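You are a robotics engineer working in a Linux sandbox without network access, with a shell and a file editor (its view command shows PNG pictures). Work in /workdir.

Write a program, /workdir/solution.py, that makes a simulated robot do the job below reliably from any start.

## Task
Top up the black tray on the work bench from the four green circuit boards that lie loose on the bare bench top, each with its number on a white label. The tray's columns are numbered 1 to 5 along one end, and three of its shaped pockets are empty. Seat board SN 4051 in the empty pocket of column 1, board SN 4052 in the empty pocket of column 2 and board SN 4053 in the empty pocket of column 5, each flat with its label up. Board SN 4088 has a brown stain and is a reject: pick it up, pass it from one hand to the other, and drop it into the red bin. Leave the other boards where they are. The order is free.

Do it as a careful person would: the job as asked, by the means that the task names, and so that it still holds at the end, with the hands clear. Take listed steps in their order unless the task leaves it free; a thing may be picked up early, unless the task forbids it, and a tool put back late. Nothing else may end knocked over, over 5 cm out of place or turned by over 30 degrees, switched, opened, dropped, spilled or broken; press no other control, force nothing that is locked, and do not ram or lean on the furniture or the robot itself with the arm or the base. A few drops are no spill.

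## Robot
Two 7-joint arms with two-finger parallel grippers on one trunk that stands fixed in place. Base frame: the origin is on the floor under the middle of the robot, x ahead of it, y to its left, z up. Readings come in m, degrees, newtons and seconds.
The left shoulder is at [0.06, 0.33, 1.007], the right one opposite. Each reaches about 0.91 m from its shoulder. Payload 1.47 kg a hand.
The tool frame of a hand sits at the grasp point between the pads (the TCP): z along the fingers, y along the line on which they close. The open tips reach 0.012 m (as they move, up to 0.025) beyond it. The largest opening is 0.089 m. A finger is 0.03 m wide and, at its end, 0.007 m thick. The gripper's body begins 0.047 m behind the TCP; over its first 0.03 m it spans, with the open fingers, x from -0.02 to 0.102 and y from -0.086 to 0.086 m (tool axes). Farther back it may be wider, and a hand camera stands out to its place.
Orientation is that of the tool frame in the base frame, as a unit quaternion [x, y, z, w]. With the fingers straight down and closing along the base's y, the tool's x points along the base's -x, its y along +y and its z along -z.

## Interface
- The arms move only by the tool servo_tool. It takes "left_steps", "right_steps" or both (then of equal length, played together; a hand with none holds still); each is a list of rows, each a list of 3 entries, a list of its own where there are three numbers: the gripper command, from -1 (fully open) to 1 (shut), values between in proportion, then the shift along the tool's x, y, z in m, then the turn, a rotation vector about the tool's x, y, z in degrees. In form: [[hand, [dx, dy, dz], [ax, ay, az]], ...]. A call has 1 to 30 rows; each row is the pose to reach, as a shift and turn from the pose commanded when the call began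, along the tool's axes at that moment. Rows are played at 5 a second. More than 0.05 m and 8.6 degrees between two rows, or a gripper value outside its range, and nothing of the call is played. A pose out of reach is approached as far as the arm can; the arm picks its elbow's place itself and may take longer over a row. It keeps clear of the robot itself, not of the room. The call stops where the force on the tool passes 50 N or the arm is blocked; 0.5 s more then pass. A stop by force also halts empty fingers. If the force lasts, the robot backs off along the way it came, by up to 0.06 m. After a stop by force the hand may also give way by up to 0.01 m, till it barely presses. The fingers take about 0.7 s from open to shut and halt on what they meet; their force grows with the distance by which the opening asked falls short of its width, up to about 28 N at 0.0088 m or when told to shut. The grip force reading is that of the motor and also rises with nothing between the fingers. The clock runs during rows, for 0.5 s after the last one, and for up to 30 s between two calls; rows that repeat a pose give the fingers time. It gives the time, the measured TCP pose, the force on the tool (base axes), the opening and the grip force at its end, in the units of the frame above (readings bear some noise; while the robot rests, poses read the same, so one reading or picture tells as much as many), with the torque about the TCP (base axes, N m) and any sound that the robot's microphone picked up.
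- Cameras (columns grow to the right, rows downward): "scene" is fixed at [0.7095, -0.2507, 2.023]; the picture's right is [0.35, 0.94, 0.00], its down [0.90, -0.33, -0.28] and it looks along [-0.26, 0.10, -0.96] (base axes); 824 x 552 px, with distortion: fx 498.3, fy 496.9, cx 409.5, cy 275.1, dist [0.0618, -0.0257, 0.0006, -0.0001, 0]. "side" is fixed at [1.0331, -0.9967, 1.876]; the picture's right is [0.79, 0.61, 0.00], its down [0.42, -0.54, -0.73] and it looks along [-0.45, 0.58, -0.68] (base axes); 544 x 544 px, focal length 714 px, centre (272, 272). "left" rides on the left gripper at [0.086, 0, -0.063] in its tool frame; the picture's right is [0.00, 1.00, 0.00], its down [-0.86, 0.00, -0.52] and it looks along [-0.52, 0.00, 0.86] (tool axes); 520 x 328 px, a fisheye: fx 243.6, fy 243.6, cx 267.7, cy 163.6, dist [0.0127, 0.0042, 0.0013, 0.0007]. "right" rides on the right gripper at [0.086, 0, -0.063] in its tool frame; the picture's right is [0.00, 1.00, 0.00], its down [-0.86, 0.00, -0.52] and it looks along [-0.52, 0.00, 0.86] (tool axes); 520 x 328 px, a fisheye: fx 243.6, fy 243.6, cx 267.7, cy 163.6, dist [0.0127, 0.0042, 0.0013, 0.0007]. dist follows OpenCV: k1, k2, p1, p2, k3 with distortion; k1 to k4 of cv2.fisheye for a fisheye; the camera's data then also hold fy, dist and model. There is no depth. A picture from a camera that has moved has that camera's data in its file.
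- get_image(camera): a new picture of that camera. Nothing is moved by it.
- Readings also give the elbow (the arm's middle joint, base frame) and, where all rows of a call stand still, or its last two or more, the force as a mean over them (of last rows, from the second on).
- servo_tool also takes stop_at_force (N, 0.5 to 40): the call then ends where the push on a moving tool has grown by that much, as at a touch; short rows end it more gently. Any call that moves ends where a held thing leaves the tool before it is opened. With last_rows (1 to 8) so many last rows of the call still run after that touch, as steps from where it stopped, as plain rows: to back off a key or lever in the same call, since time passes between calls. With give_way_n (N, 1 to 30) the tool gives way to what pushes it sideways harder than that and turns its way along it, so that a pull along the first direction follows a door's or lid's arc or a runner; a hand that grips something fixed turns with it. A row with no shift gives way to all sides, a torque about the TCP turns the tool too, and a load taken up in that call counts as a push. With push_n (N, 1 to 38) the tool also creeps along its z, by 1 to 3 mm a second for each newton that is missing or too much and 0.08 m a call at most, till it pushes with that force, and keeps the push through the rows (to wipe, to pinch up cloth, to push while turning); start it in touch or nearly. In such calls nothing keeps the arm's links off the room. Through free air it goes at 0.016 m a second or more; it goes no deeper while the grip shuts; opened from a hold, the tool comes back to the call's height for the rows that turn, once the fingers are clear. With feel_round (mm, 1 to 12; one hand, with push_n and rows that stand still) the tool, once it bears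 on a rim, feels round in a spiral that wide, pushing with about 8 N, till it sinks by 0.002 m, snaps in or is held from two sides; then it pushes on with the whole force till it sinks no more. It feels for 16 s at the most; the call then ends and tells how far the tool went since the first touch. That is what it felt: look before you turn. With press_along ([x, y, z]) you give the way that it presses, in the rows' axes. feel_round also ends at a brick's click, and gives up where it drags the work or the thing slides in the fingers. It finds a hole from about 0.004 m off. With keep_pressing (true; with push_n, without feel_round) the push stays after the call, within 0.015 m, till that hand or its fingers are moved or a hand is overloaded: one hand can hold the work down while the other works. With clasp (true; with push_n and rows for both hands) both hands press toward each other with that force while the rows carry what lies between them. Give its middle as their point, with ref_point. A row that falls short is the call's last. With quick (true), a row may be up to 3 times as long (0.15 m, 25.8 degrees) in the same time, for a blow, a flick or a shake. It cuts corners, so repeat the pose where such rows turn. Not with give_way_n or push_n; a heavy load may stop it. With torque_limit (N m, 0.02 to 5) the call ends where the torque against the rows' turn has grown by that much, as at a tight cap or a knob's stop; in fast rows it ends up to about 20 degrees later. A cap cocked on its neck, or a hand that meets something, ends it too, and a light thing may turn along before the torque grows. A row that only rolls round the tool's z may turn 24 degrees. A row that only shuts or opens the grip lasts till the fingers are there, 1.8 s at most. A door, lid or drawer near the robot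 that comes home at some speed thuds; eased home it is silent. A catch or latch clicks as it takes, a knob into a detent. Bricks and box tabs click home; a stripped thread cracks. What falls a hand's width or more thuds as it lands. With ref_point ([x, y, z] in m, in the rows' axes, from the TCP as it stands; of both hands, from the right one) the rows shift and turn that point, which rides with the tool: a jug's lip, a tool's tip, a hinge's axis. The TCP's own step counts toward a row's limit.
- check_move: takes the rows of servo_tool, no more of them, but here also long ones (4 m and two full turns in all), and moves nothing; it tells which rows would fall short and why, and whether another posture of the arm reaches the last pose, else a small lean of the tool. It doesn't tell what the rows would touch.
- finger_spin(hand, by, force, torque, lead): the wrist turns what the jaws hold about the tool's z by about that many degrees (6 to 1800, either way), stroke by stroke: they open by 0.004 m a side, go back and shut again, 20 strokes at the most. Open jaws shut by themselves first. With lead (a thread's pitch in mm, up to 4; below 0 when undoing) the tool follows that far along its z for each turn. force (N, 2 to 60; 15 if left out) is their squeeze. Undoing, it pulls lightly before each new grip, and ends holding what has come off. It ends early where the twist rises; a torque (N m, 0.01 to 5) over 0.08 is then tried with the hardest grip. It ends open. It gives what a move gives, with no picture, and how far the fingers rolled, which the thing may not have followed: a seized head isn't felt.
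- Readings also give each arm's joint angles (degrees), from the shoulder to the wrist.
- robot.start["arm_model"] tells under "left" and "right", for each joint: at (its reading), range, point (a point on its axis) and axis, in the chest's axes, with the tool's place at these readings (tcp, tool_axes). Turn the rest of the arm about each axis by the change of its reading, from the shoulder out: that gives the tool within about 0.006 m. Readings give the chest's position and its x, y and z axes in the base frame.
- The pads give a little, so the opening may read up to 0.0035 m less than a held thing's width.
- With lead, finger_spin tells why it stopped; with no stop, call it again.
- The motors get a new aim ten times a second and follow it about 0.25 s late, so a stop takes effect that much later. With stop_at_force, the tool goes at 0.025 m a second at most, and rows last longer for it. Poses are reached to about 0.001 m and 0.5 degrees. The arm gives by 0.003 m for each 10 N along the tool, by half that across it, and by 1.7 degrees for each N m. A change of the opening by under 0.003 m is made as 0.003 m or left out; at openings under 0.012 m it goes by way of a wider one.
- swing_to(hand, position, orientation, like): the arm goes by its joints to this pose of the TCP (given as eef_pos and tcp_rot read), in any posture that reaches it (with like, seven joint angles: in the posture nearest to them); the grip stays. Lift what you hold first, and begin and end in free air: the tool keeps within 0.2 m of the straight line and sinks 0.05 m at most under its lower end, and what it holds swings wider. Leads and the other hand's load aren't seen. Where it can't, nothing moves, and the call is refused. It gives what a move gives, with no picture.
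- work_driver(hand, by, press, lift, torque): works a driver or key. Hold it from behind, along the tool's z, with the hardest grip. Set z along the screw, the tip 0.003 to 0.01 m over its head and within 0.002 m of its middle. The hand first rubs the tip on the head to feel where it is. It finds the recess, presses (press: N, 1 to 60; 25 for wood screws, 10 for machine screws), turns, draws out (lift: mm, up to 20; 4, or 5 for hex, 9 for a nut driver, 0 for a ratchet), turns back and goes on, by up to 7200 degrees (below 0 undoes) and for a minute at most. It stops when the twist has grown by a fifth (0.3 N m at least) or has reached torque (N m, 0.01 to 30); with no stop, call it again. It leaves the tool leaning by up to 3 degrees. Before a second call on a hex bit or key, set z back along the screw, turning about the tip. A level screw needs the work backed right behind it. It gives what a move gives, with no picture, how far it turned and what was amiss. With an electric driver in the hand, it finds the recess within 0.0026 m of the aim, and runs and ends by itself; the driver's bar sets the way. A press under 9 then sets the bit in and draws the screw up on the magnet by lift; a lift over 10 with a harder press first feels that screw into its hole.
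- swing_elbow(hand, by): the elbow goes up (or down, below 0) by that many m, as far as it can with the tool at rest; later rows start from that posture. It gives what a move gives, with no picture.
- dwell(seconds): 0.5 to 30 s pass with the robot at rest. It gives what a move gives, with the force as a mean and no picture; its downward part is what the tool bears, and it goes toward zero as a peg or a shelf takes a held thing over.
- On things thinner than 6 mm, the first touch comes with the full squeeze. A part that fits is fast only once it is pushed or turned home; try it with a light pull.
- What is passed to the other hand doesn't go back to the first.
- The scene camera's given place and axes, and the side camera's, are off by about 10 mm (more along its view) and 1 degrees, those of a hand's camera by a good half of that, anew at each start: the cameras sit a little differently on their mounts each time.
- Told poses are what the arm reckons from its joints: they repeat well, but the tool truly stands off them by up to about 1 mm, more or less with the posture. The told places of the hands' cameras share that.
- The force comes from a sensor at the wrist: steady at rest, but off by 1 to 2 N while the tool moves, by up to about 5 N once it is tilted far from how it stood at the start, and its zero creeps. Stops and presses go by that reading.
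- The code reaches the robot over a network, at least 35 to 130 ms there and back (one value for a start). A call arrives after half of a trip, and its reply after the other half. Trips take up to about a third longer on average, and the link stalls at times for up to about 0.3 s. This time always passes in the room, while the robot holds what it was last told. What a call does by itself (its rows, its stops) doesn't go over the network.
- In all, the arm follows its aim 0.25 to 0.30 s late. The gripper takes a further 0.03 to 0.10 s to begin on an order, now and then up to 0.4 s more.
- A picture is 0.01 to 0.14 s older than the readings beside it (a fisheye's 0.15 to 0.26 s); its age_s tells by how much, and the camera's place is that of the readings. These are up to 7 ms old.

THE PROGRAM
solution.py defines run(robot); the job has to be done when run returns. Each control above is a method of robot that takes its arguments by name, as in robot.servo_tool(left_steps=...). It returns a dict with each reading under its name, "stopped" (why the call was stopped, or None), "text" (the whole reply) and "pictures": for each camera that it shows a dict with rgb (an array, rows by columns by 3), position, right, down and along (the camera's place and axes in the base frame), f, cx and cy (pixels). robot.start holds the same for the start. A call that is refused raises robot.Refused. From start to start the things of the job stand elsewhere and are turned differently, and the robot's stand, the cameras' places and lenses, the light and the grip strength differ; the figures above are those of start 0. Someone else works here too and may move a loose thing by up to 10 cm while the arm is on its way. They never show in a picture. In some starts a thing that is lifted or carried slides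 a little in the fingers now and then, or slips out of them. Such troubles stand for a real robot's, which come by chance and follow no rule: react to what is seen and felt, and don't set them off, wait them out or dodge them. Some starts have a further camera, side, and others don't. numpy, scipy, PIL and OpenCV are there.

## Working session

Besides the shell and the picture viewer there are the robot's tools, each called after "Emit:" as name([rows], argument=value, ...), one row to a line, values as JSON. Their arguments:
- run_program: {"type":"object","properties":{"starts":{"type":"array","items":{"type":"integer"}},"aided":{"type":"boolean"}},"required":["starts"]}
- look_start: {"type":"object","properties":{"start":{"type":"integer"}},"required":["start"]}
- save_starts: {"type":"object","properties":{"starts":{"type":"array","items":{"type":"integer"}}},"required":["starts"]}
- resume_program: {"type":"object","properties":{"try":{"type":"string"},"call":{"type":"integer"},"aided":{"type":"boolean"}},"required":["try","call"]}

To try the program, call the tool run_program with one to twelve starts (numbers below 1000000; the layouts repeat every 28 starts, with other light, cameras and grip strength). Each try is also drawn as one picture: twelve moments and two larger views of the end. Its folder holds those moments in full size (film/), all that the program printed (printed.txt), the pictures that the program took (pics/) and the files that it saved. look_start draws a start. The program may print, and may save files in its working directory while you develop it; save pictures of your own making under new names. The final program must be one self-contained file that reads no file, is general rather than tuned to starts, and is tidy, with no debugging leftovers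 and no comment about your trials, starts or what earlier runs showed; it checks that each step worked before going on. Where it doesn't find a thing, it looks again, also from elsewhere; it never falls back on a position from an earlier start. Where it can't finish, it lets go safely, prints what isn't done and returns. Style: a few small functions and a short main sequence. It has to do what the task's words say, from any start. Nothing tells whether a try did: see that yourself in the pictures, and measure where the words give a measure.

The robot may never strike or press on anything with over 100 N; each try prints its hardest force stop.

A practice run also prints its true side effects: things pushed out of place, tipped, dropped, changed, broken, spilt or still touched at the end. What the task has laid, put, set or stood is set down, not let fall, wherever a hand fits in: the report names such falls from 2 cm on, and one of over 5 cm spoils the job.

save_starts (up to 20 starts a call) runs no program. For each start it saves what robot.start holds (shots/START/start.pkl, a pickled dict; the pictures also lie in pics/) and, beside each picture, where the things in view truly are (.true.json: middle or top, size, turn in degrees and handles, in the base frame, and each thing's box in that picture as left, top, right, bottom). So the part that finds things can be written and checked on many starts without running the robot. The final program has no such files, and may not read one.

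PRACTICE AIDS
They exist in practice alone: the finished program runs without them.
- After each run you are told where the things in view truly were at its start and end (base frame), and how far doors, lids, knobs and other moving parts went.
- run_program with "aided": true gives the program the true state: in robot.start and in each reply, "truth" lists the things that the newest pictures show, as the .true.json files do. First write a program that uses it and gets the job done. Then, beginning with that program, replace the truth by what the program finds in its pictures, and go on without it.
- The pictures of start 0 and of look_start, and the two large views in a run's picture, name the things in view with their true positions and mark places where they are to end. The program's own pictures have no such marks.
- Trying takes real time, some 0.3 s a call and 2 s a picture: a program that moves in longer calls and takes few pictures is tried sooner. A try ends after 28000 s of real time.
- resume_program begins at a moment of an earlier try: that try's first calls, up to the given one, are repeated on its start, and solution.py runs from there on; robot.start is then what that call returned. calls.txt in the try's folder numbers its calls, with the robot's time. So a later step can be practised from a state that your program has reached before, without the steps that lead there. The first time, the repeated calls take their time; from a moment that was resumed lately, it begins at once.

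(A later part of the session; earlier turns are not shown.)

```bash
cd /workdir; ls; ls dev runs; wc -l dev/p*.py dev/x1.py; cat dev/p0.py dev/p1.py
```

```text
dev
pics
runs
shots
solution.py
start0
dev:
base.py
c0.npy
cal1.py
cal2.py
cal3.py
cal4.py
expl.py
he.py
kin.py
lib.py
p0.py
p1.py
p2.py
p3.py
p4.py
t_fing.py
t_fit.py
t_free.py
t_g.py
t_hand.py
t_ik.py
t_list.py
t_spot.py
t_top.py
t_v.py
util.py
v
x1.py

runs:
003_start0
004_start0
005_start0
006_start0
007_start11
007_start13
007_start16
007_start17
007_start20
007_start3
   52 dev/p0.py
  127 dev/p1.py
  193 dev/p2.py
   94 dev/p3.py
   72 dev/p4.py
   50 dev/x1.py
  588 total
import itertools

import cv2
import numpy as np
from scipy.ndimage import gaussian_filter1d
from scipy.spatial.transform import Rotation

UP = np.array([0.0, 0.0, 1.0])


class Trouble(Exception):
    """A step did not work."""


# ---------------------------------------------------------------- poses

def pose(at=(0, 0, 0), turn=(0, 0, 0)):
    """4 x 4 pose from a place and a rotation vector in degrees."""
    out = np.eye(4)
    out[:3, :3] = Rotation.from_rotvec(turn, degrees=True).as_matrix()
    out[:3, 3] = at
    return out


def frame_of(x, y, z, at):
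    return np.vstack([np.column_stack([x, y, z, at]), [0, 0, 0, 1]])


def turn_of(frame):
    return Rotation.from_matrix(frame[:3, :3]).as_rotvec(degrees=True)


def heading(frame):
    return np.degrees(np.arctan2(frame[1, 0], frame[0, 0]))


def carry(frame, points):
    return np.asarray(points) @ frame[:3, :3].T + frame[:3, 3]


def gap(one, other):
    """Distance (m) and angle (degrees) between two poses."""
    step = inv(one) @ other
    return norm(step[:3, 3]), norm(turn_of(step))


def pointing_down(yaw, lean=0.0):
    """Tool turned so that its x has this heading; a lean lifts the camera's side."""
    return pose(turn=(0, 0, yaw)) @ pose(turn=(180, 0, 0)) @ pose(turn=(0, lean, 0))


inv, norm = np.linalg.inv, np.linalg.norm

# ---------------------------------------------------------------- moving

class Arm:
    """One arm: its readings, what it can reach, and its moves."""

    def __init__(self, robot, readings, name):
        self.robot, self.readings, self.name = robot, readings, name
        model = robot.start["arm_model"][name]
        chest = frame_of(*robot.start["chest axes"], robot.start["chest position"])
        self.rest = np.radians(model["at"])
        self.limit = np.radians(model["range"]) + np.radians([8, -8])
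        self.points = carry(chest, model["point"])
        axes = np.array(model["axis"]) @ chest[:3, :3].T
        self.axes = axes / norm(axes, axis=1, keepdims=True)
        self.home = chest @ frame_of(*model["tool_axes"], model["tcp"])
        self.shoulder, self.sense = self.points[0], self.axes[0, 2]
        self.grip = -1.0

    def read(self, what):
        return np.array(self.readings[f"{self.name}_{what}"])

    @property
    def tool(self):
        return pose(self.read("eef_pos"), Rotation.from_quat(self.read("tcp_rot")).as_rotvec(degrees=True))

    def polar(self, frame):
        """A tool pose as bearing, distance, height, two tilts and spin about the shoulder."""
        x, y = frame[:2, 3] - self.shoulder[:2]
        bearing = np.degrees(np.arctan2(y, x))
        local = pose(turn=-bearing * UP) @ frame
        axis = np.cross(local[:3, 2], UP)
        tilt = axis / (norm(axis) + 1e-9) * np.degrees(np.arctan2(norm(axis), -local[2, 2]))
        return np.array([bearing, np.hypot(x, y), frame[2, 3], *tilt[:2], heading(pose(turn=-tilt) @ local)])

    def placed(self, bearing, distance, height, roll, pitch, spin):
        return pose((*self.shoulder[:2], height), bearing * UP) @ pose((distance, 0, 0), (roll, pitch, 0)) @ pointing_down(spin)

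    def forward(self, joints):
        """Tool poses, joint places and joint axes for rows of joint angles."""
        frame = np.tile(np.eye(4), (len(joints), 1, 1))
        places, axes = [], []
        for point, axis, angle in zip(self.points, self.axes, (joints - self.rest).T):
            places.append(frame[:, :3, :3] @ point + frame[:, :3, 3])
            axes.append(frame[:, :3, :3] @ axis)
            link = np.tile(np.eye(4), (len(joints), 1, 1))
            link[:, :3, :3] = Rotation.from_rotvec(angle[:, None] * axis).as_matrix()
            link[:, :3, 3] = point - link[:, :3, :3] @ point
            frame = frame @ link
        return frame @ self.home, np.stack(places, 1), np.stack(axes, 1)

    def solve(self, goals, joints):
        """Joint angles near the given ones that reach the goals, and whether they do."""
        for _ in range(20):
            tools, places, axes = self.forward(joints)
            twist = Rotation.from_matrix(goals[:, :3, :3] @ tools[:, :3, :3].transpose(0, 2, 1)).as_rotvec()
            error = np.hstack([goals[:, :3, 3] - tools[:, :3, 3], 0.2 * twist])
            slope = np.concatenate([np.cross(axes, tools[:, None, :3, 3] - places), 0.2 * axes], 2)
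            pull = (slope @ error[..., None])[..., 0]
            slope[((joints <= self.limit[:, 0]) & (pull < 0)) | ((joints >= self.limit[:, 1]) & (pull > 0))] = 0
            step = (slope @ np.linalg.solve(slope.transpose(0, 2, 1) @ slope + 2e-4 * np.eye(6), error[..., None]))[..., 0]
            joints = np.clip(joints + step / np.maximum(1, np.abs(step).max(1, keepdims=True) / 0.4), *self.limit.T)
        return joints, norm(error, axis=1) < 5e-4

    def postures(self, goals):
        """For each goal, how awkward its easiest elbow-up posture is (infinite if there is none), and that posture."""
        seeds = [[self.sense * bearing - swivel, 30, swivel, 80, 0, 80, -self.sense * turn]
                 for bearing, *_, spin in map(self.polar, goals) for swivel in (-40, 0, 40) for turn in (spin, -spin)]
        joints, reached = self.solve(np.repeat(goals, 6, 0), np.radians(seeds))
        elbow = self.forward(joints)[1][:, 3, 2] - self.shoulder[2]
        room = np.minimum(joints - self.limit[:, 0], self.limit[:, 1] - joints).min(1)
        cost = 4 * np.maximum(0, 0.3 - room) + 3 * np.maximum(0, 0.9 - joints[:, 3]) + 0.3 * np.abs(joints[:, [2, 4]]).sum(1)
        cost = np.where(reached & (elbow > 0.08) & (joints[:, 3] > 0.52), cost, np.inf).reshape(-1, 6)
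        return cost.min(1), np.degrees(joints[6 * np.arange(len(cost)) + cost.argmin(1)])

    def call(self, method, **arguments):
        reply = getattr(self.robot, method)(**arguments)
        self.readings.update(reply)
        return reply["stopped"]

    def rows(self, path):
        ways = inv(self.tool) @ np.array(path)
        return {f"{self.name}_steps": [[self.grip, way[:3, 3].tolist(), turn_of(way).tolist()] for way in ways]}

    def follow(self, path, **options):
        """Plays these poses; tells why it was stopped, if it was."""
        for first in range(0, len(path), 20):
            stopped = self.call("servo_tool", **self.rows(path[first:first + 20]), **options)
            if stopped:
                return stopped
        return None

    def move(self, goal, step=0.03, **options):
        """Straight move; tells why it was stopped, if it was."""
        start = self.tool
        way = inv(start) @ goal
        count = int(max(norm(way[:3, 3]) / step, norm(turn_of(way)) / 6)) + 1
        return self.follow([start @ pose(way[:3, 3] * k / count, turn_of(way) * k / count) for k in range(1, count + 1)] + [goal], **options)

    def set_opening(self, width):
        self.grip = float(np.clip(1 - width / 0.0445, -1, 1))
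        self.follow([self.tool] * 2)

    def arc(self, goal, clear):
        """A way round the shoulder to the goal that keeps the last joint in its range."""
        start, end = self.polar(self.tool), self.polar(goal)
        for place, last_joint in ((start, self.read("joint angles")[6]), (end, self.postures([goal])[1][0, 6])):
            place[5] -= 360 * np.round((place[5] + self.sense * last_joint) / 360)
        fine = [clear(self.placed(*between)) for between in np.linspace(start, end, 200)]
        rows = np.cumsum([np.max(np.divide(gap(one, other), (0.035, 6.5))) for one, other in zip(fine, fine[1:])])
        return [fine[k + 1] for k in np.flatnonzero(np.diff(rows.astype(int), prepend=0))] + [goal] * 2

    def glide(self, goal, clear):
        """Goes to the goal through free air; clear lifts a pose above all that stands about."""
        path = self.arc(goal, clear)
        for part in np.array_split(path, len(path) // 21 + 1):
            answer = self.robot.check_move(**self.rows(part))["text"]
            if "every row is in reach" not in answer:
                print('SWING', answer[:400])
                self.move(pose(0.07 * UP) @ self.tool)
                self.call("swing_to", hand=self.name, position=(goal[:3, 3] + 0.07 * UP).tolist(), like=self.postures([goal])[1][0].tolist(),
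                          orientation=Rotation.from_matrix(goal[:3, :3]).as_quat().tolist())
                self.move(goal)
                break
            self.follow(part)
        if np.any(np.array(gap(self.tool, goal)) > [0.01, 3]):
            raise Trouble(f"the {self.name} hand did not get there")
```

```bash
cd /workdir; cat dev/p2.py dev/p3.py
```

```text
# ---------------------------------------------------------------- shapes

LIGHT, GREEN = np.array([0.3, 0.4, 0.3]), np.array([-1.0, 2.0, -1.0])
PCB, BOARD_HEIGHT = 0.0016, 0.0136
CONNECTOR = np.array([-0.035, -0.01, BOARD_HEIGHT])
OUTLINE = [(46, -29), (46, 29), (-13, 29), (-13, 10), (-46, 10), (-46, -29)]
POCKET = [(48.3, -31), (48.3, 31), (-16, 31), (-16, 12), (-48.3, 12), (-48.3, -31)]
PLATE, SEAT, WALL = 0.014, 0.031, 0.075
CELLS = {(row, column): pose((0.168 - 0.112 * row, 0.0735 * (column - 3), 0))
         for row in range(4) for column in range(1, 6)}


def rectangle(x0, x1, y0, y1):
    return [(x1, y0), (x1, y1), (x0, y1), (x0, y0)]


def disc(x, y, radius):
    return [(x + radius * np.cos(a), y + radius * np.sin(a)) for a in np.arange(8) * np.pi / 4]


# What is on a board: outline (mm), height (mm), brightness.
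PARTS = {"label": (rectangle(31.8, 40.8, -5, 21), 1.7, 1.0),
         "pins": (rectangle(5.6, 19, -3.6, 9.8), 1.8, 0.95),
         "chip": (rectangle(7.1, 17.5, -2.1, 8.3), 2.6, 0.3),
         "coil": (rectangle(-9.5, -0.5, 14.8, 25.3), 5.0, 0.3),
         "resistor": (rectangle(-8.6, -3.2, -19.7, -7.7), 3.0, 0.85),
         "diode": (rectangle(8.4, 14.8, 15.5, 23.7), 3.5, 0.85),
         "fuse": (rectangle(24.3, 28.3, -7.7, 0.3), 3.0, 0.85),
         "crystal": (rectangle(20, 28.3, 18.3, 22.5), 4.0, 0.95),
         "pad": (disc(41, -24, 3.1), 1.6, 0.85),
         "other pad": (disc(41, 24, 3.1), 1.6, 0.85),
         "can": (disc(18.6, -18.9, 5.5), 9.0, 0.8),
         "other can": (disc(34.3, -16.7, 5.5), 9.0, 0.8),
         "connector": (rectangle(-44.5, -25.5, -27.5, 7.5), 13.6, 0.25)}


def edges(corners, height, colour, spacing, margin=0.0):
    """Rows of point, direction, outward normal and colour change along a flat polygon (mm)."""
    rows = []
    corners = np.array([(x, y, height) for x, y in corners]) / 1000
    for one, other in zip(corners, np.roll(corners, -1, 0)):
        length = norm(other - one) * 1000
        along = (other - one) / norm(other - one)
        count = max(1, round((length - 2 * margin) / spacing))
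        for far in margin + (np.arange(count) + 0.5) / count * (length - 2 * margin):
            rows.append([one + along * far / 1000, along, np.cross(along, UP), colour])
    return np.array(rows)


def board_edges():
    rim = edges(OUTLINE, 1.6, -GREEN, 3.5, 1)
    rows = [rim[rim[:, 0, 0] > -0.02]]
    for name, colour in (("label", GREEN), ("pins", GREEN), ("chip", LIGHT), ("coil", LIGHT), ("resistor", GREEN),
                         ("diode", GREEN), ("fuse", GREEN), ("pad", np.array([-1.5, 0.5, 1])), ("other pad", np.array([-1.5, 0.5, 1]))):
        rows.append(edges(*PARTS[name][:2], colour, 3, 0.5))
    return np.vstack(rows)


def tray_edges():
    rim = edges(POCKET, 1000 * PLATE, 2 * LIGHT, 9, 5)
    rim = rim[rim[:, 0, 0] > -0.048]
    return np.vstack([rim + [cell[:3, 3], [0] * 3, [0] * 3, [0] * 3] for cell in CELLS.values()])


def tip_reach(opening):
    """How far the finger tips stand beyond the TCP."""
    return np.sqrt(0.055 ** 2 - (opening / 2 - 0.009) ** 2) - 0.03


def finger_edges(opening):
    half, tip = opening / 2, tip_reach(opening)
    rows = []
    for side in (-1, 1):
        x, y, z = np.eye(3) * [1, side, 1]
        for k in np.linspace(0, 1, 6):
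            rows += [[0.016 * x + (half + 0.0068) * y + (tip - 0.002 - 0.007 * k) * z, z, y, LIGHT],
                     [0.016 * x + (half + 0.0035 + 0.0025 * k) * y + tip * z, y, z, LIGHT],
                     [-0.0144 * x + (half + 0.0002) * y + (tip - 0.006 - 0.022 * k) * z, z, -y, LIGHT],
                     [(0.01 - 0.02 * k) * x + half * y + (tip + 0.00127) * z, x, -y, LIGHT]]
    return np.array(rows)


def hand_blocks(opening):
    """The hand as convex blocks, each given by its corners in the tool frame; the fingers come first."""
    half, tip = opening / 2, tip_reach(opening)
    root = [(half, tip - 0.042), (half + 0.015, tip - 0.042)]
    finger = root + [(half, tip), (half + 0.009, tip)]
    link = root + [(0.051 + 0.8 * half, tip - 0.066 - 0.35 * half), (0.012, -0.08)]
    blocks = [[(x, side * y, z) for x in (-width, width) for y, z in section]
              for width, section in ((0.016, finger), (0.013, link)) for side in (-1, 1)]
    blocks.append([(x, y, z) for width, z in ((0.022, -0.047), (0.05, -0.22)) for x in (-width, width) for y in (-0.05, 0.05)])
    for x, z in (((-0.058, -0.03), (-0.08, -0.12)), ((0.07, 0.105), (-0.06, -0.1))):
        blocks.append(list(itertools.product(x, (-0.02, 0.02), z)))
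    return np.array(blocks)


BOARD_EDGES, TRAY_EDGES = board_edges(), tray_edges()


# ---------------------------------------------------------------- seeing

class View:
    """A picture, its colour cast taken out, with its camera."""

    def __init__(self, picture, mount=np.eye(4)):
        self.lens = picture
        self.camera = frame_of(*(picture[key] for key in ("right", "down", "along", "position"))) @ mount
        rgb = picture["rgb"].astype(np.float32)
        light = rgb.mean(2)
        bright = (light > np.percentile(light, 50)) & (rgb.max(2) < 250)
        cast = np.median(rgb[bright] / light[bright, None], 0)
        self.rgb = rgb / (cast * np.percentile(light, 90)).astype(np.float32)
        self.clear = np.ones(light.shape, np.uint8)
        if picture.get("model") == "fisheye":
            rows, columns = np.indices(light.shape)
            self.clear[np.hypot(columns - picture["cx"], rows - picture["cy"]) > 1.02 * picture["f"]] = 0

    def project(self, points):
        x, y, z = np.moveaxis(carry(inv(self.camera), points), -1, 0)
        lens = self.lens
        k = lens.get("dist", np.zeros(5))
        if lens.get("model") == "fisheye":
            off = np.hypot(x, y) + 1e-9
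            angle = np.arctan2(off, z)
            scale = angle * np.polyval([*k[::-1], 1], angle ** 2) / off
            u, v = x * scale, y * scale
        else:
            x, y = x / z, y / z
            square = x * x + y * y
            scale = np.polyval([k[4], k[1], k[0], 1], np.minimum(square, 1.5))
            u = x * scale + 2 * k[2] * x * y + k[3] * (square + 2 * x * x)
            v = y * scale + 2 * k[3] * x * y + k[2] * (square + 2 * y * y)
        return np.stack([lens["cx"] + lens["f"] * u, lens["cy"] + lens.get("fy", lens["f"]) * v], -1)

    def hide(self, frame, blocks):
        """Marks what these blocks cover as unseen."""
        for block in blocks:
            hull = cv2.convexHull(self.project(carry(frame, block)).round().astype(np.int32))
            cv2.fillConvexPoly(self.clear, hull, 0)
            cv2.polylines(self.clear, [hull], True, 0, 5)

    def sample(self, pixels):
        """Colours at a grid of pixels, and whether they are seen."""
        pixels = pixels.astype(np.float32)
        return cv2.remap(self.rgb, pixels, None, cv2.INTER_CUBIC), cv2.remap(self.clear, pixels, None, cv2.INTER_NEAREST) > 0

    def sees(self, points):
        return self.sample(self.project(points)[None])[1][0]

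    def flat(self, frame, half, cell):
        """The picture as it lies on the frame's plane: columns along its x, rows along its y."""
        x, y = np.meshgrid(*(np.arange(-round(h / cell), round(h / cell) + 1) * cell for h in half))
        return self.sample(self.project(carry(frame, np.dstack([x, y, 0 * x]))))

    def edge_offsets(self, model, frame, reach):
        """For each edge point: its pixel normal, how far along it the edge is seen, its strength, whether in view."""
        at, ahead, outside = (self.project(carry(frame, model[:, 0] + 0.001 * way)) for way in (0, model[:, 1], model[:, 2]))
        along = (ahead - at) / norm(ahead - at, axis=1, keepdims=True)
        normal = along[:, ::-1] * [1, -1]
        size = ((outside - at) * normal).sum(1)
        normal *= np.sign(size)[:, None]
        steps = np.arange(-reach - 2, reach + 2.1, 0.5)
        line = at[:, None] + steps[:, None] * normal[:, None]
        colours = sum(self.sample(line + side * along[:, None])[0] for side in (-1, 0, 1)) / 3
        rise = np.gradient(gaussian_filter1d((colours @ model[:, 3, :, None])[..., 0], 1.5, mode="nearest"), axis=1)
        best = 3 + (rise * np.exp(-0.25 * (steps / reach) ** 2))[:, 3:-3].argmax(1)
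        before, peak, after = (rise[np.arange(len(at)), best + k] for k in (-1, 0, 1))
        offset = steps[best] + np.clip(0.25 * (after - before) / np.maximum(2 * peak - before - after, 1e-6), -0.5, 0.5)
        return normal, offset, peak, self.sample(at[None])[1][0] & (np.abs(size) > 0.2)

    def fit(self, model, guess, slack, reaches=(6, 4, 2.5, 2)):
        """The pose near the guess at which the model's edges lie on the picture's, and the share that do.

        slack: how far the guess may be off along (mm) and about (degrees) its axes."""
        def placed(change):
            return guess @ pose(change[:3] / 1000, change[3:])

        change = np.zeros(6)
        prior = np.diag(1 / np.square(slack))
        for reach in reaches:
            normal, offset, strength, seen = self.edge_offsets(model, placed(change), reach)
            if seen.sum() < 20:
                return guess, 0.0
            across = [(self.project(carry(placed(change + d), model[:, 0])) * normal).sum(1) for d in np.vstack([np.zeros(6), 0.1 * np.eye(6)])]
            slope = (np.array(across[1:]) - across[0]).T / 0.1
            trust = seen * np.clip(strength / 0.012 - 0.25, 0, 1)
            step = np.zeros(6)
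            for width in np.geomspace(reach, reach / 4, 8):
                weight = trust / (1 + ((offset - slope @ step) / width) ** 2) ** 2
                step = np.linalg.solve((slope.T * weight) @ slope + prior, (slope.T * weight) @ offset - prior @ change)
            change = change + step
        return placed(change), (trust * (np.abs(offset - slope @ step) < 0.9)).sum() / seen.sum()

def blur(picture, width):
    return cv2.GaussianBlur(picture, (0, 0), width)


def board_templates(cell, turns):
    """A board from above at each turn: its greenness, its brightness, and what it covers."""
    middle, half = 150, round(0.057 / cell)
    top = np.zeros((2 * middle + 1, 2 * middle + 1, 3), np.float32)
    for corners, colour in [(OUTLINE, (1, 0.65, 1))] + [(corners, (0, light, 1)) for corners, _, light in PARTS.values()]:
        cv2.fillPoly(top, [np.round(2 * np.array(corners) + middle).astype(np.int32)], colour)
    top = blur(top, 1600 * cell)
    turned = []
    for turn in turns:
        warp = cv2.getRotationMatrix2D((middle, middle), -turn, 0.0005 / cell)
        warp[:, 2] += half - middle
        turned.append(cv2.warpAffine(top, warp, (2 * half + 1, 2 * half + 1)))
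    green, light, cover = np.moveaxis(turned, -1, 0)
    return green, light / np.maximum(cover, 0.01), cover


def likeness(patches, templates, weights):
    """Weighted correlation of each patch with each template."""
    patches, templates, weights = (np.reshape(stack, (len(stack), np.size(templates[0]))) for stack in (patches, templates, weights))
    weights = weights / weights.sum(1, keepdims=True)
    templates = templates - (templates * weights).sum(1, keepdims=True)
    spread = np.square(patches) @ weights.T - np.square(patches @ weights.T)
    return patches @ (templates * weights).T / np.sqrt((spread + 2e-4) * (np.square(templates) * weights).sum(1))


def spot_boards(view, centre, half, least=0.55):
    """Rough poses of the boards that lie round this point at its height, the clearest first."""
    cell, turns = 0.003, np.arange(0, 360, 6)
    green, light, cover = board_templates(cell, turns)
    rim = len(cover[0]) // 2
    colours, seen = view.flat(pose(centre + PCB * UP), np.ceil(np.divide(half, cell) + rim) * cell, cell / 2)
    colours = blur(colours * seen[..., None], 1)[::2, ::2]
    maps = np.float32([colours @ GREEN / (blur(colours @ LIGHT, 3) + 0.1), colours @ LIGHT])
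    blob = blur(maps[0], 6) - blur(maps[0], 14)
    peaks = (blob == cv2.dilate(blob, np.ones((9, 9)))) & (blob > 0.008) & (cv2.dilate(blur(maps[0], 3), np.ones((25, 25))) < 0.6)
    rows, columns = np.nonzero(cv2.dilate(np.uint8(peaks), np.ones((13, 13)))[rim:-rim, rim:-rim])
    patches = np.lib.stride_tricks.sliding_window_view(maps, cover[0].shape, (1, 2))[:, rows, columns]
    around = np.array([cv2.dilate(one, np.ones((5, 5))) for one in cover])
    scores = np.minimum(likeness(patches[0], green, around), likeness(patches[1], light, cover ** 4))
    places = centre + cell * np.column_stack([columns + rim - blob.shape[1] // 2, rows + rim - blob.shape[0] // 2, 0 * rows])
    boards = []
    while len(rows) and scores.max() > least:
        place, turn = np.unravel_index(scores.argmax(), scores.shape)
        boards.append(pose(places[place], turns[turn] * UP))
        scores[norm(places - places[place], axis=1) < 0.05] = 0
    return boards


def spot_tray(view, centre, half):
    """Rough pose of the tray, from the grid of its boards, and the cells that hold one."""
    boards = spot_boards(view, centre, half)
    places = np.array([board[:3, 3] for board in boards])
    cells = np.array([cell[:3, 3] for cell in CELLS.values()])
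    votes = []
    for board, cell in itertools.product(boards, CELLS.values()):
        expected = carry(board @ inv(cell), cells)
        apart = norm(expected[:, None] - places, axis=2)
        filled = apart.min(1) < 0.025
        votes.append((filled.sum() - 0.7 * (view.sees(expected) & ~filled).sum(), filled, apart.argmin(1)))
    if not votes or max(vote[0] for vote in votes) < 4:
        raise Trouble("the tray is not in view")
    _, filled, nearest = max(votes, key=lambda vote: vote[0])
    warp = cv2.estimateAffinePartial2D(cells[filled, :2].copy(), places[nearest[filled], :2].copy(), ransacReprojThreshold=0.012)[0]
    eye = view.camera[:3, 3]
    middle = eye + (np.append(warp[:, 2], centre[2]) - eye) / norm(warp[:, 0])
    return pose(middle, heading(warp) * UP), [key for key, full in zip(CELLS, filled) if full]


def spot_bin(view, centre, half):
    """Pose of the red bin's foot, x along its length."""
    cell = 0.003
    colours, seen = view.flat(pose(centre + BIN[2] / 2 * UP), half, cell)
    colours = blur(colours, 1)
    red = seen & (colours[..., 0] - colours[..., 1:].max(2) > 0.25 * colours[..., 0] + 0.03)
    for outline in cv2.findContours(np.uint8(red), cv2.RETR_EXTERNAL, cv2.CHAIN_APPROX_SIMPLE)[0]:
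        middle, sides, turn = cv2.minAreaRect(outline)
        if np.allclose(np.sort(sides)[::-1] * cell - 0.02, BIN[:2], atol=0.04):
            return pose(centre + cell * np.append(middle - np.array(red.shape[::-1]) // 2, 0), (turn + 90 * (sides[0] < sides[1])) * UP)
    raise Trouble("the red bin is not in view")
BIN = (0.16, 0.115, 0.06)


def fit_tray(view, rough, filled):
    """The tray's pose in a close picture, and the share of its pockets' edges that agree."""
    cells = carry(rough, [CELLS[key][:3, 3] for key in filled])
    shifts = np.array([board[:3, 3] - cell for board in spot_boards(view, rough[:3, 3], (0.28, 0.28)) for cell in cells] + [0 * UP])
    support = (norm(shifts[:, None] - shifts, axis=2) < 0.012)
    shift = shifts[support[np.argmax(support.sum(1) - norm(shifts, axis=1) / 0.02)]].mean(0) * [1, 1, 0]
    return view.fit(TRAY_EDGES, pose(shift) @ rough, [8, 8, 15, 1, 1, 2], (10, 8, 6, 4, 2.5, 2))
```

```bash
cd /workdir; cat dev/p4.py dev/x1.py dev/lib.py dev/util.py
```

```text
# ---------------------------------------------------------------- the bench

TRAY = (0.58, 0.42, 0.075)
TALL, HEADROOM = 0.085, 0.12


def hand_points(opening):
    blocks = hand_blocks(opening)
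    one, other = np.triu_indices(8, 1)
    return np.concatenate([blocks] + [blocks[:, one] * k + blocks[:, other] * (1 - k) for k in (0.25, 0.5, 0.75)], 1).reshape(-1, 3)


def box_gap(points, frame, size, wall=np.inf):
    """How far the points keep from the walls of a box that stands on the frame's plane; below zero inside them."""
    local = carry(inv(frame), points)
    out = np.abs(local[..., :2]) - np.divide(size[:2], 2)
    beside = norm(out.clip(0), axis=-1) + out.max(-1).clip(max=0)
    return np.maximum.reduce([beside, -wall - beside, local[..., 2] - size[2]])


class Bench:
    """What stands on the bench, as last seen."""

    def __init__(self):
        self.tray = self.bin = self.view = None
        self.boards = []

    @property
    def top(self):
        return self.tray[2, 3] - SEAT

    @property
    def tray_foot(self):
        return self.tray @ pose((0.006, 0, -SEAT))

    def clutter(self, at):
        """Round a point, each cell's distance from the things that show dark or sharp-edged in the scene picture."""
        cell, half = 0.004, 55
        frame = pose((*at[:2], self.top))
        colours, seen = self.view.flat(frame, [half * cell] * 2, cell / 2)
        red = np.log(blur(colours[..., 0], 1.2)[::2, ::2].clip(0.03))
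        taken = (red < np.percentile(red[35:-35, 35:-35], 65) - 0.22) | (cv2.morphologyEx(red, cv2.MORPH_GRADIENT, np.ones((3, 3))) > 0.2)
        rows, columns = (np.indices(red.shape) - half) * cell
        ground = carry(frame, np.dstack([columns, rows, 0 * rows - 1]))
        known = [box_gap(ground, self.tray_foot, TRAY) < 0.03, box_gap(ground, self.bin, BIN) < 0.025]
        known += [box_gap(ground, board, BOARD) < 0.012 for board in self.boards]
        taken = cv2.morphologyEx(np.uint8(taken & seen[::2, ::2] & ~np.any(known, 0)), cv2.MORPH_CLOSE, np.ones((13, 13)))
        apart = cell * (cv2.distanceTransform(1 - taken, cv2.DIST_L2, 5) - cv2.distanceTransform(taken, cv2.DIST_L2, 5))
        return lambda points: apart[tuple(np.moveaxis(((points - at)[..., 1::-1] / cell + half).round().astype(int).clip(0, 2 * half), -1, 0))]

    def clearance(self, tools, opening, at):
        """How far a hand in each of these poses keeps from all but the bench top and the board at that point."""
        points = np.array([carry(tool, hand_points(opening)) for tool in tools])
        gaps = [np.maximum(self.clutter(at)(points), points[..., 2] - self.top - TALL),
                box_gap(points, self.tray_foot, TRAY, 0.012), box_gap(points, self.bin, BIN, 0.004)]
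        gaps += [box_gap(points, board, BOARD) for board in self.boards if norm(board[:2, 3] - at[:2]) > 0.04]
        return np.min(gaps, (0, 2))

    def clear(self, tool):
        """The pose, raised till the hand is above all that stands about."""
        lowest = carry(tool, hand_blocks(0.04))[..., 2].min()
        return pose(max(0, self.top + HEADROOM - lowest) * UP) @ tool


BOARD = (0.092, 0.058, BOARD_HEIGHT)


def aimed(at, distance, yaw, lean, off=12):
    """Tool pose whose camera has this point at that distance, a little above the middle of its picture."""
    turned, angle = pointing_down(yaw, lean), np.radians(31 - off)
    return pose(at - turned[:3, :3] @ (np.array([0.086, 0, -0.063]) + distance * np.array([-np.sin(angle), 0, np.cos(angle)]))) @ turned

import pickle
LOG = []
def shot(arm, tag, cam=None, **kw):
    r = arm.robot.get_image(camera=cam or arm.name)
    LOG.append((tag, cam or arm.name, r['pictures'][cam or arm.name], {**kw, **{k: v for k, v in arm.readings.items() if k not in ('pictures', 'truth', 'text', 'arm_model')}}, r.get('truth')))
    return View(r['pictures'][cam or arm.name])
def go(arm, T, bench):
    try:
        up = bench.clear(arm.tool)
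        if gap(up, arm.tool)[0] > 0.003: arm.move(up)
        arm.glide(bench.clear(T), bench.clear)
        s = None
        if gap(arm.tool, T)[0] > 0.004: s = arm.move(T, step=0.005, stop_at_force=4)
        print(arm.name, arm.polar(T).round(2), s, 'q', arm.read('joint angles'), 'pred', arm.postures([T])[1][0].round(), 'elb', arm.read('elbow')[2], 't', arm.readings['time_s'])
        return True
    except (Trouble, arm.robot.Refused) as e:
        print('FAIL', e); return False
def run(robot):
    np.set_printoptions(suppress=True, linewidth=200)
    rd = dict(robot.start); A = [Arm(robot, rd, 'left'), Arm(robot, rd, 'right')]
    bench = Bench(); v = View(robot.start['pictures']['scene'])
    bench.tray, full = spot_tray(v, np.array((0.55, 0, 0.9)), (0.6, 0.95))
    def park(a): go(a, a.placed(heading(bench.tray @ pose(turn=180 * UP)) - a.sense * 90, 0.33, bench.top + 0.3, 0, 0, 0), bench)
    for a in A:
        park(a); shot(a, 'park')
    v = shot(A[0], 'scene', 'scene')
    t = [t for t in robot.start['truth'] if t['name'] == 'station tray pocket B1'][0]
    TF = pose(t['top'], (0, 0, t['yaw'] - 90)) @ inv(CELLS[1, 1])
    v.camera = TF @ inv(bench.tray) @ v.camera; bench.tray = TF; bench.view = v
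    C = np.array((0.55, 0, bench.top))
    bench.bin = spot_bin(v, C, (0.6, 0.95))
    bench.boards = [b for b in spot_boards(v, C, (0.6, 0.95)) if box_gap(b[:3, 3], bench.tray_foot, TRAY) > 0][:4]
    for a in A:
        at = carry(TF, (0.12, 0.07 * a.sense, 0.014)); b0 = a.polar(pose(at))[0]
        for spin, lean, d in ((0, 40, 0.22), (110, -10, 0.19), (-140, -10, 0.19), (-60, 0, 0.19)):
            T = aimed(at, d, b0 + spin, lean)
            if np.isfinite(a.postures([T])[0][0]) and go(a, T, bench): shot(a, 'tray')
        for b in bench.boards:
            at = carry(b, (0.015, 0, 0.002))
            G = [(d, aimed(at, d, yaw, lean)) for d in (0.115, 0.13, 0.15, 0.18) for yaw in range(0, 360, 20) for lean in (-10, 0, 15, 30, 45)]
            G = [(d, g) for d, g in G if carry(g, hand_blocks(0.089))[..., 2].min() > bench.top + 0.028]
            gs = [g for d, g in G]
            cost = [x.postures([bench.clear(g) for g in gs])[0] + np.array([d for d, g in G]) * 20 + np.square((0.025 - bench.clearance(gs, 0.089, at)).clip(0) / 0.008) + [0.002 * abs(x.polar(g)[5]) + 1.5 * x.polar(g)[1] for g in gs] for x in A]
            if np.argmin([c.min() for c in cost]) != A.index(a): continue
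            k = cost[A.index(a)].argmin(); print('look', G[k][0], cost[A.index(a)].min())
            if go(a, gs[k], bench):
                shot(a, 'label', board=b); a.move(pose(0.03 * UP) @ a.tool); shot(a, 'label', board=b)
        park(a)
    pickle.dump(LOG, open('log.pkl', 'wb'))
from util import *
exec(open('/workdir/dev/p0.py').read()); exec(open('/workdir/dev/p1.py').read()); exec(open('/workdir/dev/p2.py').read()); exec(open('/workdir/dev/p3.py').read()); exec(open('/workdir/dev/p4.py').read())
np.set_printoptions(precision=4,suppress=True,linewidth=160)
def u8(a): return np.clip(a,0,255).astype(np.uint8)
def toolof(rd,h): return pose(rd[h+'_eef_pos'],Rotation.from_quat(rd[h+'_tcp_rot']).as_rotvec(degrees=True))
def six(T): return np.r_[T[:3,3]*1000,turn_of(T)].round(2)
def draw(v,model,frame,s=2,reach=2):
    im=cv2.resize(u8(v.rgb*200*(0.6+0.4*v.clear[...,None])),None,fx=s,fy=s,interpolation=cv2.INTER_CUBIC)
    n,o,st,seen=v.edge_offsets(model,frame,reach); px=v.project(carry(frame,model[:,0]))
    for p,a,b,c in zip(px,o,st,seen):
        if c: cv2.circle(im,tuple(int(round(x)) for x in (p+.5)*s-.5),1,(0,0,255) if abs(a)<.9 and b>.01 else (255,0,0),-1)
    return im
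def truetray(T):
    t=[t for t in T if t['name']=='station tray pocket B1'][0]
    return pose(t['top'],(0,0,t['yaw']-90))@inv(CELLS[1,1])
import pickle, json, numpy as np, cv2, glob, os
def start(n): return pickle.load(open(f'/workdir/shots/{n}/start.pkl','rb'))
def truth(n):
    out=[]
    for f in glob.glob(f'/workdir/shots/{n}/pics/*.true.json'):
        for t in json.load(open(f))['things']:
            t=dict(t); t.pop('box',None)
            if t not in out: out.append(t)
    return out
def save(name,rgb,s=1):
    if s!=1: rgb=cv2.resize(rgb,None,fx=s,fy=s,interpolation=cv2.INTER_CUBIC)
    cv2.imwrite(f'/workdir/dev/v/{name}.png',rgb[...,::-1] if rgb.ndim==3 else rgb)
def grid(ims,cols):
    h=max(i.shape[0] for i in ims); w=max(i.shape[1] for i in ims)
    rows=(len(ims)+cols-1)//cols
    g=np.zeros((rows*h,cols*w,3),np.uint8)
    for k,i in enumerate(ims):
        if i.ndim==2: i=np.dstack([i]*3)
        g[k//cols*h:k//cols*h+i.shape[0],k%cols*w:k%cols*w+i.shape[1]]=i
    return g
```

```bash
cd /workdir; ls runs/007_start13; cat runs/007_start13/printed.txt | cut -c1-260; cat runs/007_start13/calls.txt | tail -20 | cut -c1-200
```

```text
calls.txt
film
film.png
log.pkl
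pics
printed.txt
solution.py
left [89.57  0.33  1.18 -0.    0.   -0.  ] None q [-20.2 -39.2 -40.  103.6 -25.1 106.5  28.8] pred [-90. -24.  -0. 105.  -0.  99.   0.] elb 1.26 t 11.3
right [-90.43   0.33   1.18  -0.     0.    -0.  ] None q [-38.8 -31.8 -32.8 104.6 -16.9 102.3  19.2] pred [-90. -24.   0. 105.   0.  99.  -0.] elb 1.2792 t 22.1
left [-25.24   0.43   1.03  -0.   -40.    -0.  ] None q [ 37.3 -33.8 -13.3 154.  -18.2  19.9  13.3] pred [ 25. -33.  -0. 155.  -0.  18.   0.] elb 1.279 t 29.1
left [-25.59   0.54   1.04  -9.38  -3.48 110.35] None q [ 30.7   9.1  -9.8  94.3  11.3  74.1 103. ] pred [ 20.   9.   2.  94.  10.  74. 104.] elb 1.2879 t 34.0
left [ -25.      0.54    1.04    6.4    -7.69 -140.24] None q [  21.4    5.8    6.6   99.7   -7.8   67.4 -134.6] pred [  28.    6.   -1.  100.   -7.   67. -135.] elb 1.293 t 43.5
left [-22.96   0.53   1.04  -0.     0.   -62.28] None q [ 21.2   9.3   1.8  93.3  -0.3  77.6 -62.2] pred [ 23.   9.  -0.  94.   0.  77. -62.] elb 1.288 t 47.2
look 0.115 3.136947165163454
left [13.83  0.46  0.93 -0.   -0.    6.17] None q [  2.5   1.4 -16.5 122.    0.7  56.7   5.8] pred [-14.   1.   0. 122.   0.  57.   6.] elb 1.299 t 59.0
look 0.115 3.270224757309365
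left [  5.13   0.5    0.93  -0.     0.   -45.13] None q [  5.3   8.1 -10.9 114.1   1.7  57.9 -46.7] pred [ -5.   8.  -0. 114.   0.  58. -45.] elb 1.29 t 71.0
look 0.115 2.8810227598574563
left [22.7   0.38  0.93 -0.    0.   -2.7 ] None q [ -6.  -14.2 -16.  137.9  -4.5  55.8   1.1] pred [-23. -14.   0. 138.   0.  56.  -3.] elb 1.303 t 83.0
left [90.    0.33  1.18 -0.   -0.    0.  ] None q [-36.6 -32.7 -33.3 104.6 -17.9 102.5  20.2] pred [-90. -24.  -0. 105.  -0.  99.   0.] elb 1.2769 t 89.2
right [ 30.91   0.46   1.03  -0.   -40.    -0.  ] None q [ 26.2 -26.9   5.3 150.1   7.4  16.6  -5.9] pred [ 31. -26.   0. 150.   0.  16.  -0.] elb 1.2921 t 95.9
right [ 30.58   0.57   1.04  -9.38  -3.47 110.33] None q [  31.1   15.     3.7   86.6  -10.9   75.7 -103.6] pred [  36.   15.   -2.   86.   -9.   76. -105.] elb 1.2771 t 100.8
right [  31.14    0.57    1.04    6.4    -7.69 -140.23] None q [ 45.3  12.1 -18.9  92.2  11.6  69.3 132.3] pred [ 27.  12.   1.  92.   7.  69. 136.] elb 1.283 t 110.4
right [ 33.07   0.55   1.04  -0.     0.   -62.16] None q [41.4 15.4 -9.8 85.4  2.4 79.3 61. ] pred [33. 15.  0. 85. -0. 79. 62.] elb 1.2759 t 114.0
look 0.15 4.166123043916059
right [ -3.34   0.69   0.95  -8.96 -12.03 -36.66] None q [ 14.1  38.4 -21.8  72.5   4.6  59.   36.4] pred [ 1. 37. -3. 72. -9. 60. 43.] elb 1.206 t 122.5
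FAIL row 1 steps farther than a row can; nothing moved
64 100.8 s servo_tool
65 100.8 s get_image
66 101.0 s check_move
67 105.7 s servo_tool
68 105.7 s check_move
69 110.4 s servo_tool
70 110.5 s get_image
71 110.6 s check_move
72 114.0 s servo_tool
73 114.1 s get_image
74 115.3 s check_move
75 118.5 s servo_tool
76 122.5 s servo_tool
77 122.6 s get_image
78 123.7 s servo_tool
79 123.8 s get_image
80 127.0 s servo_tool
81 127.2 s check_move
82 130.3 s servo_tool
83 130.4 s check_move
```

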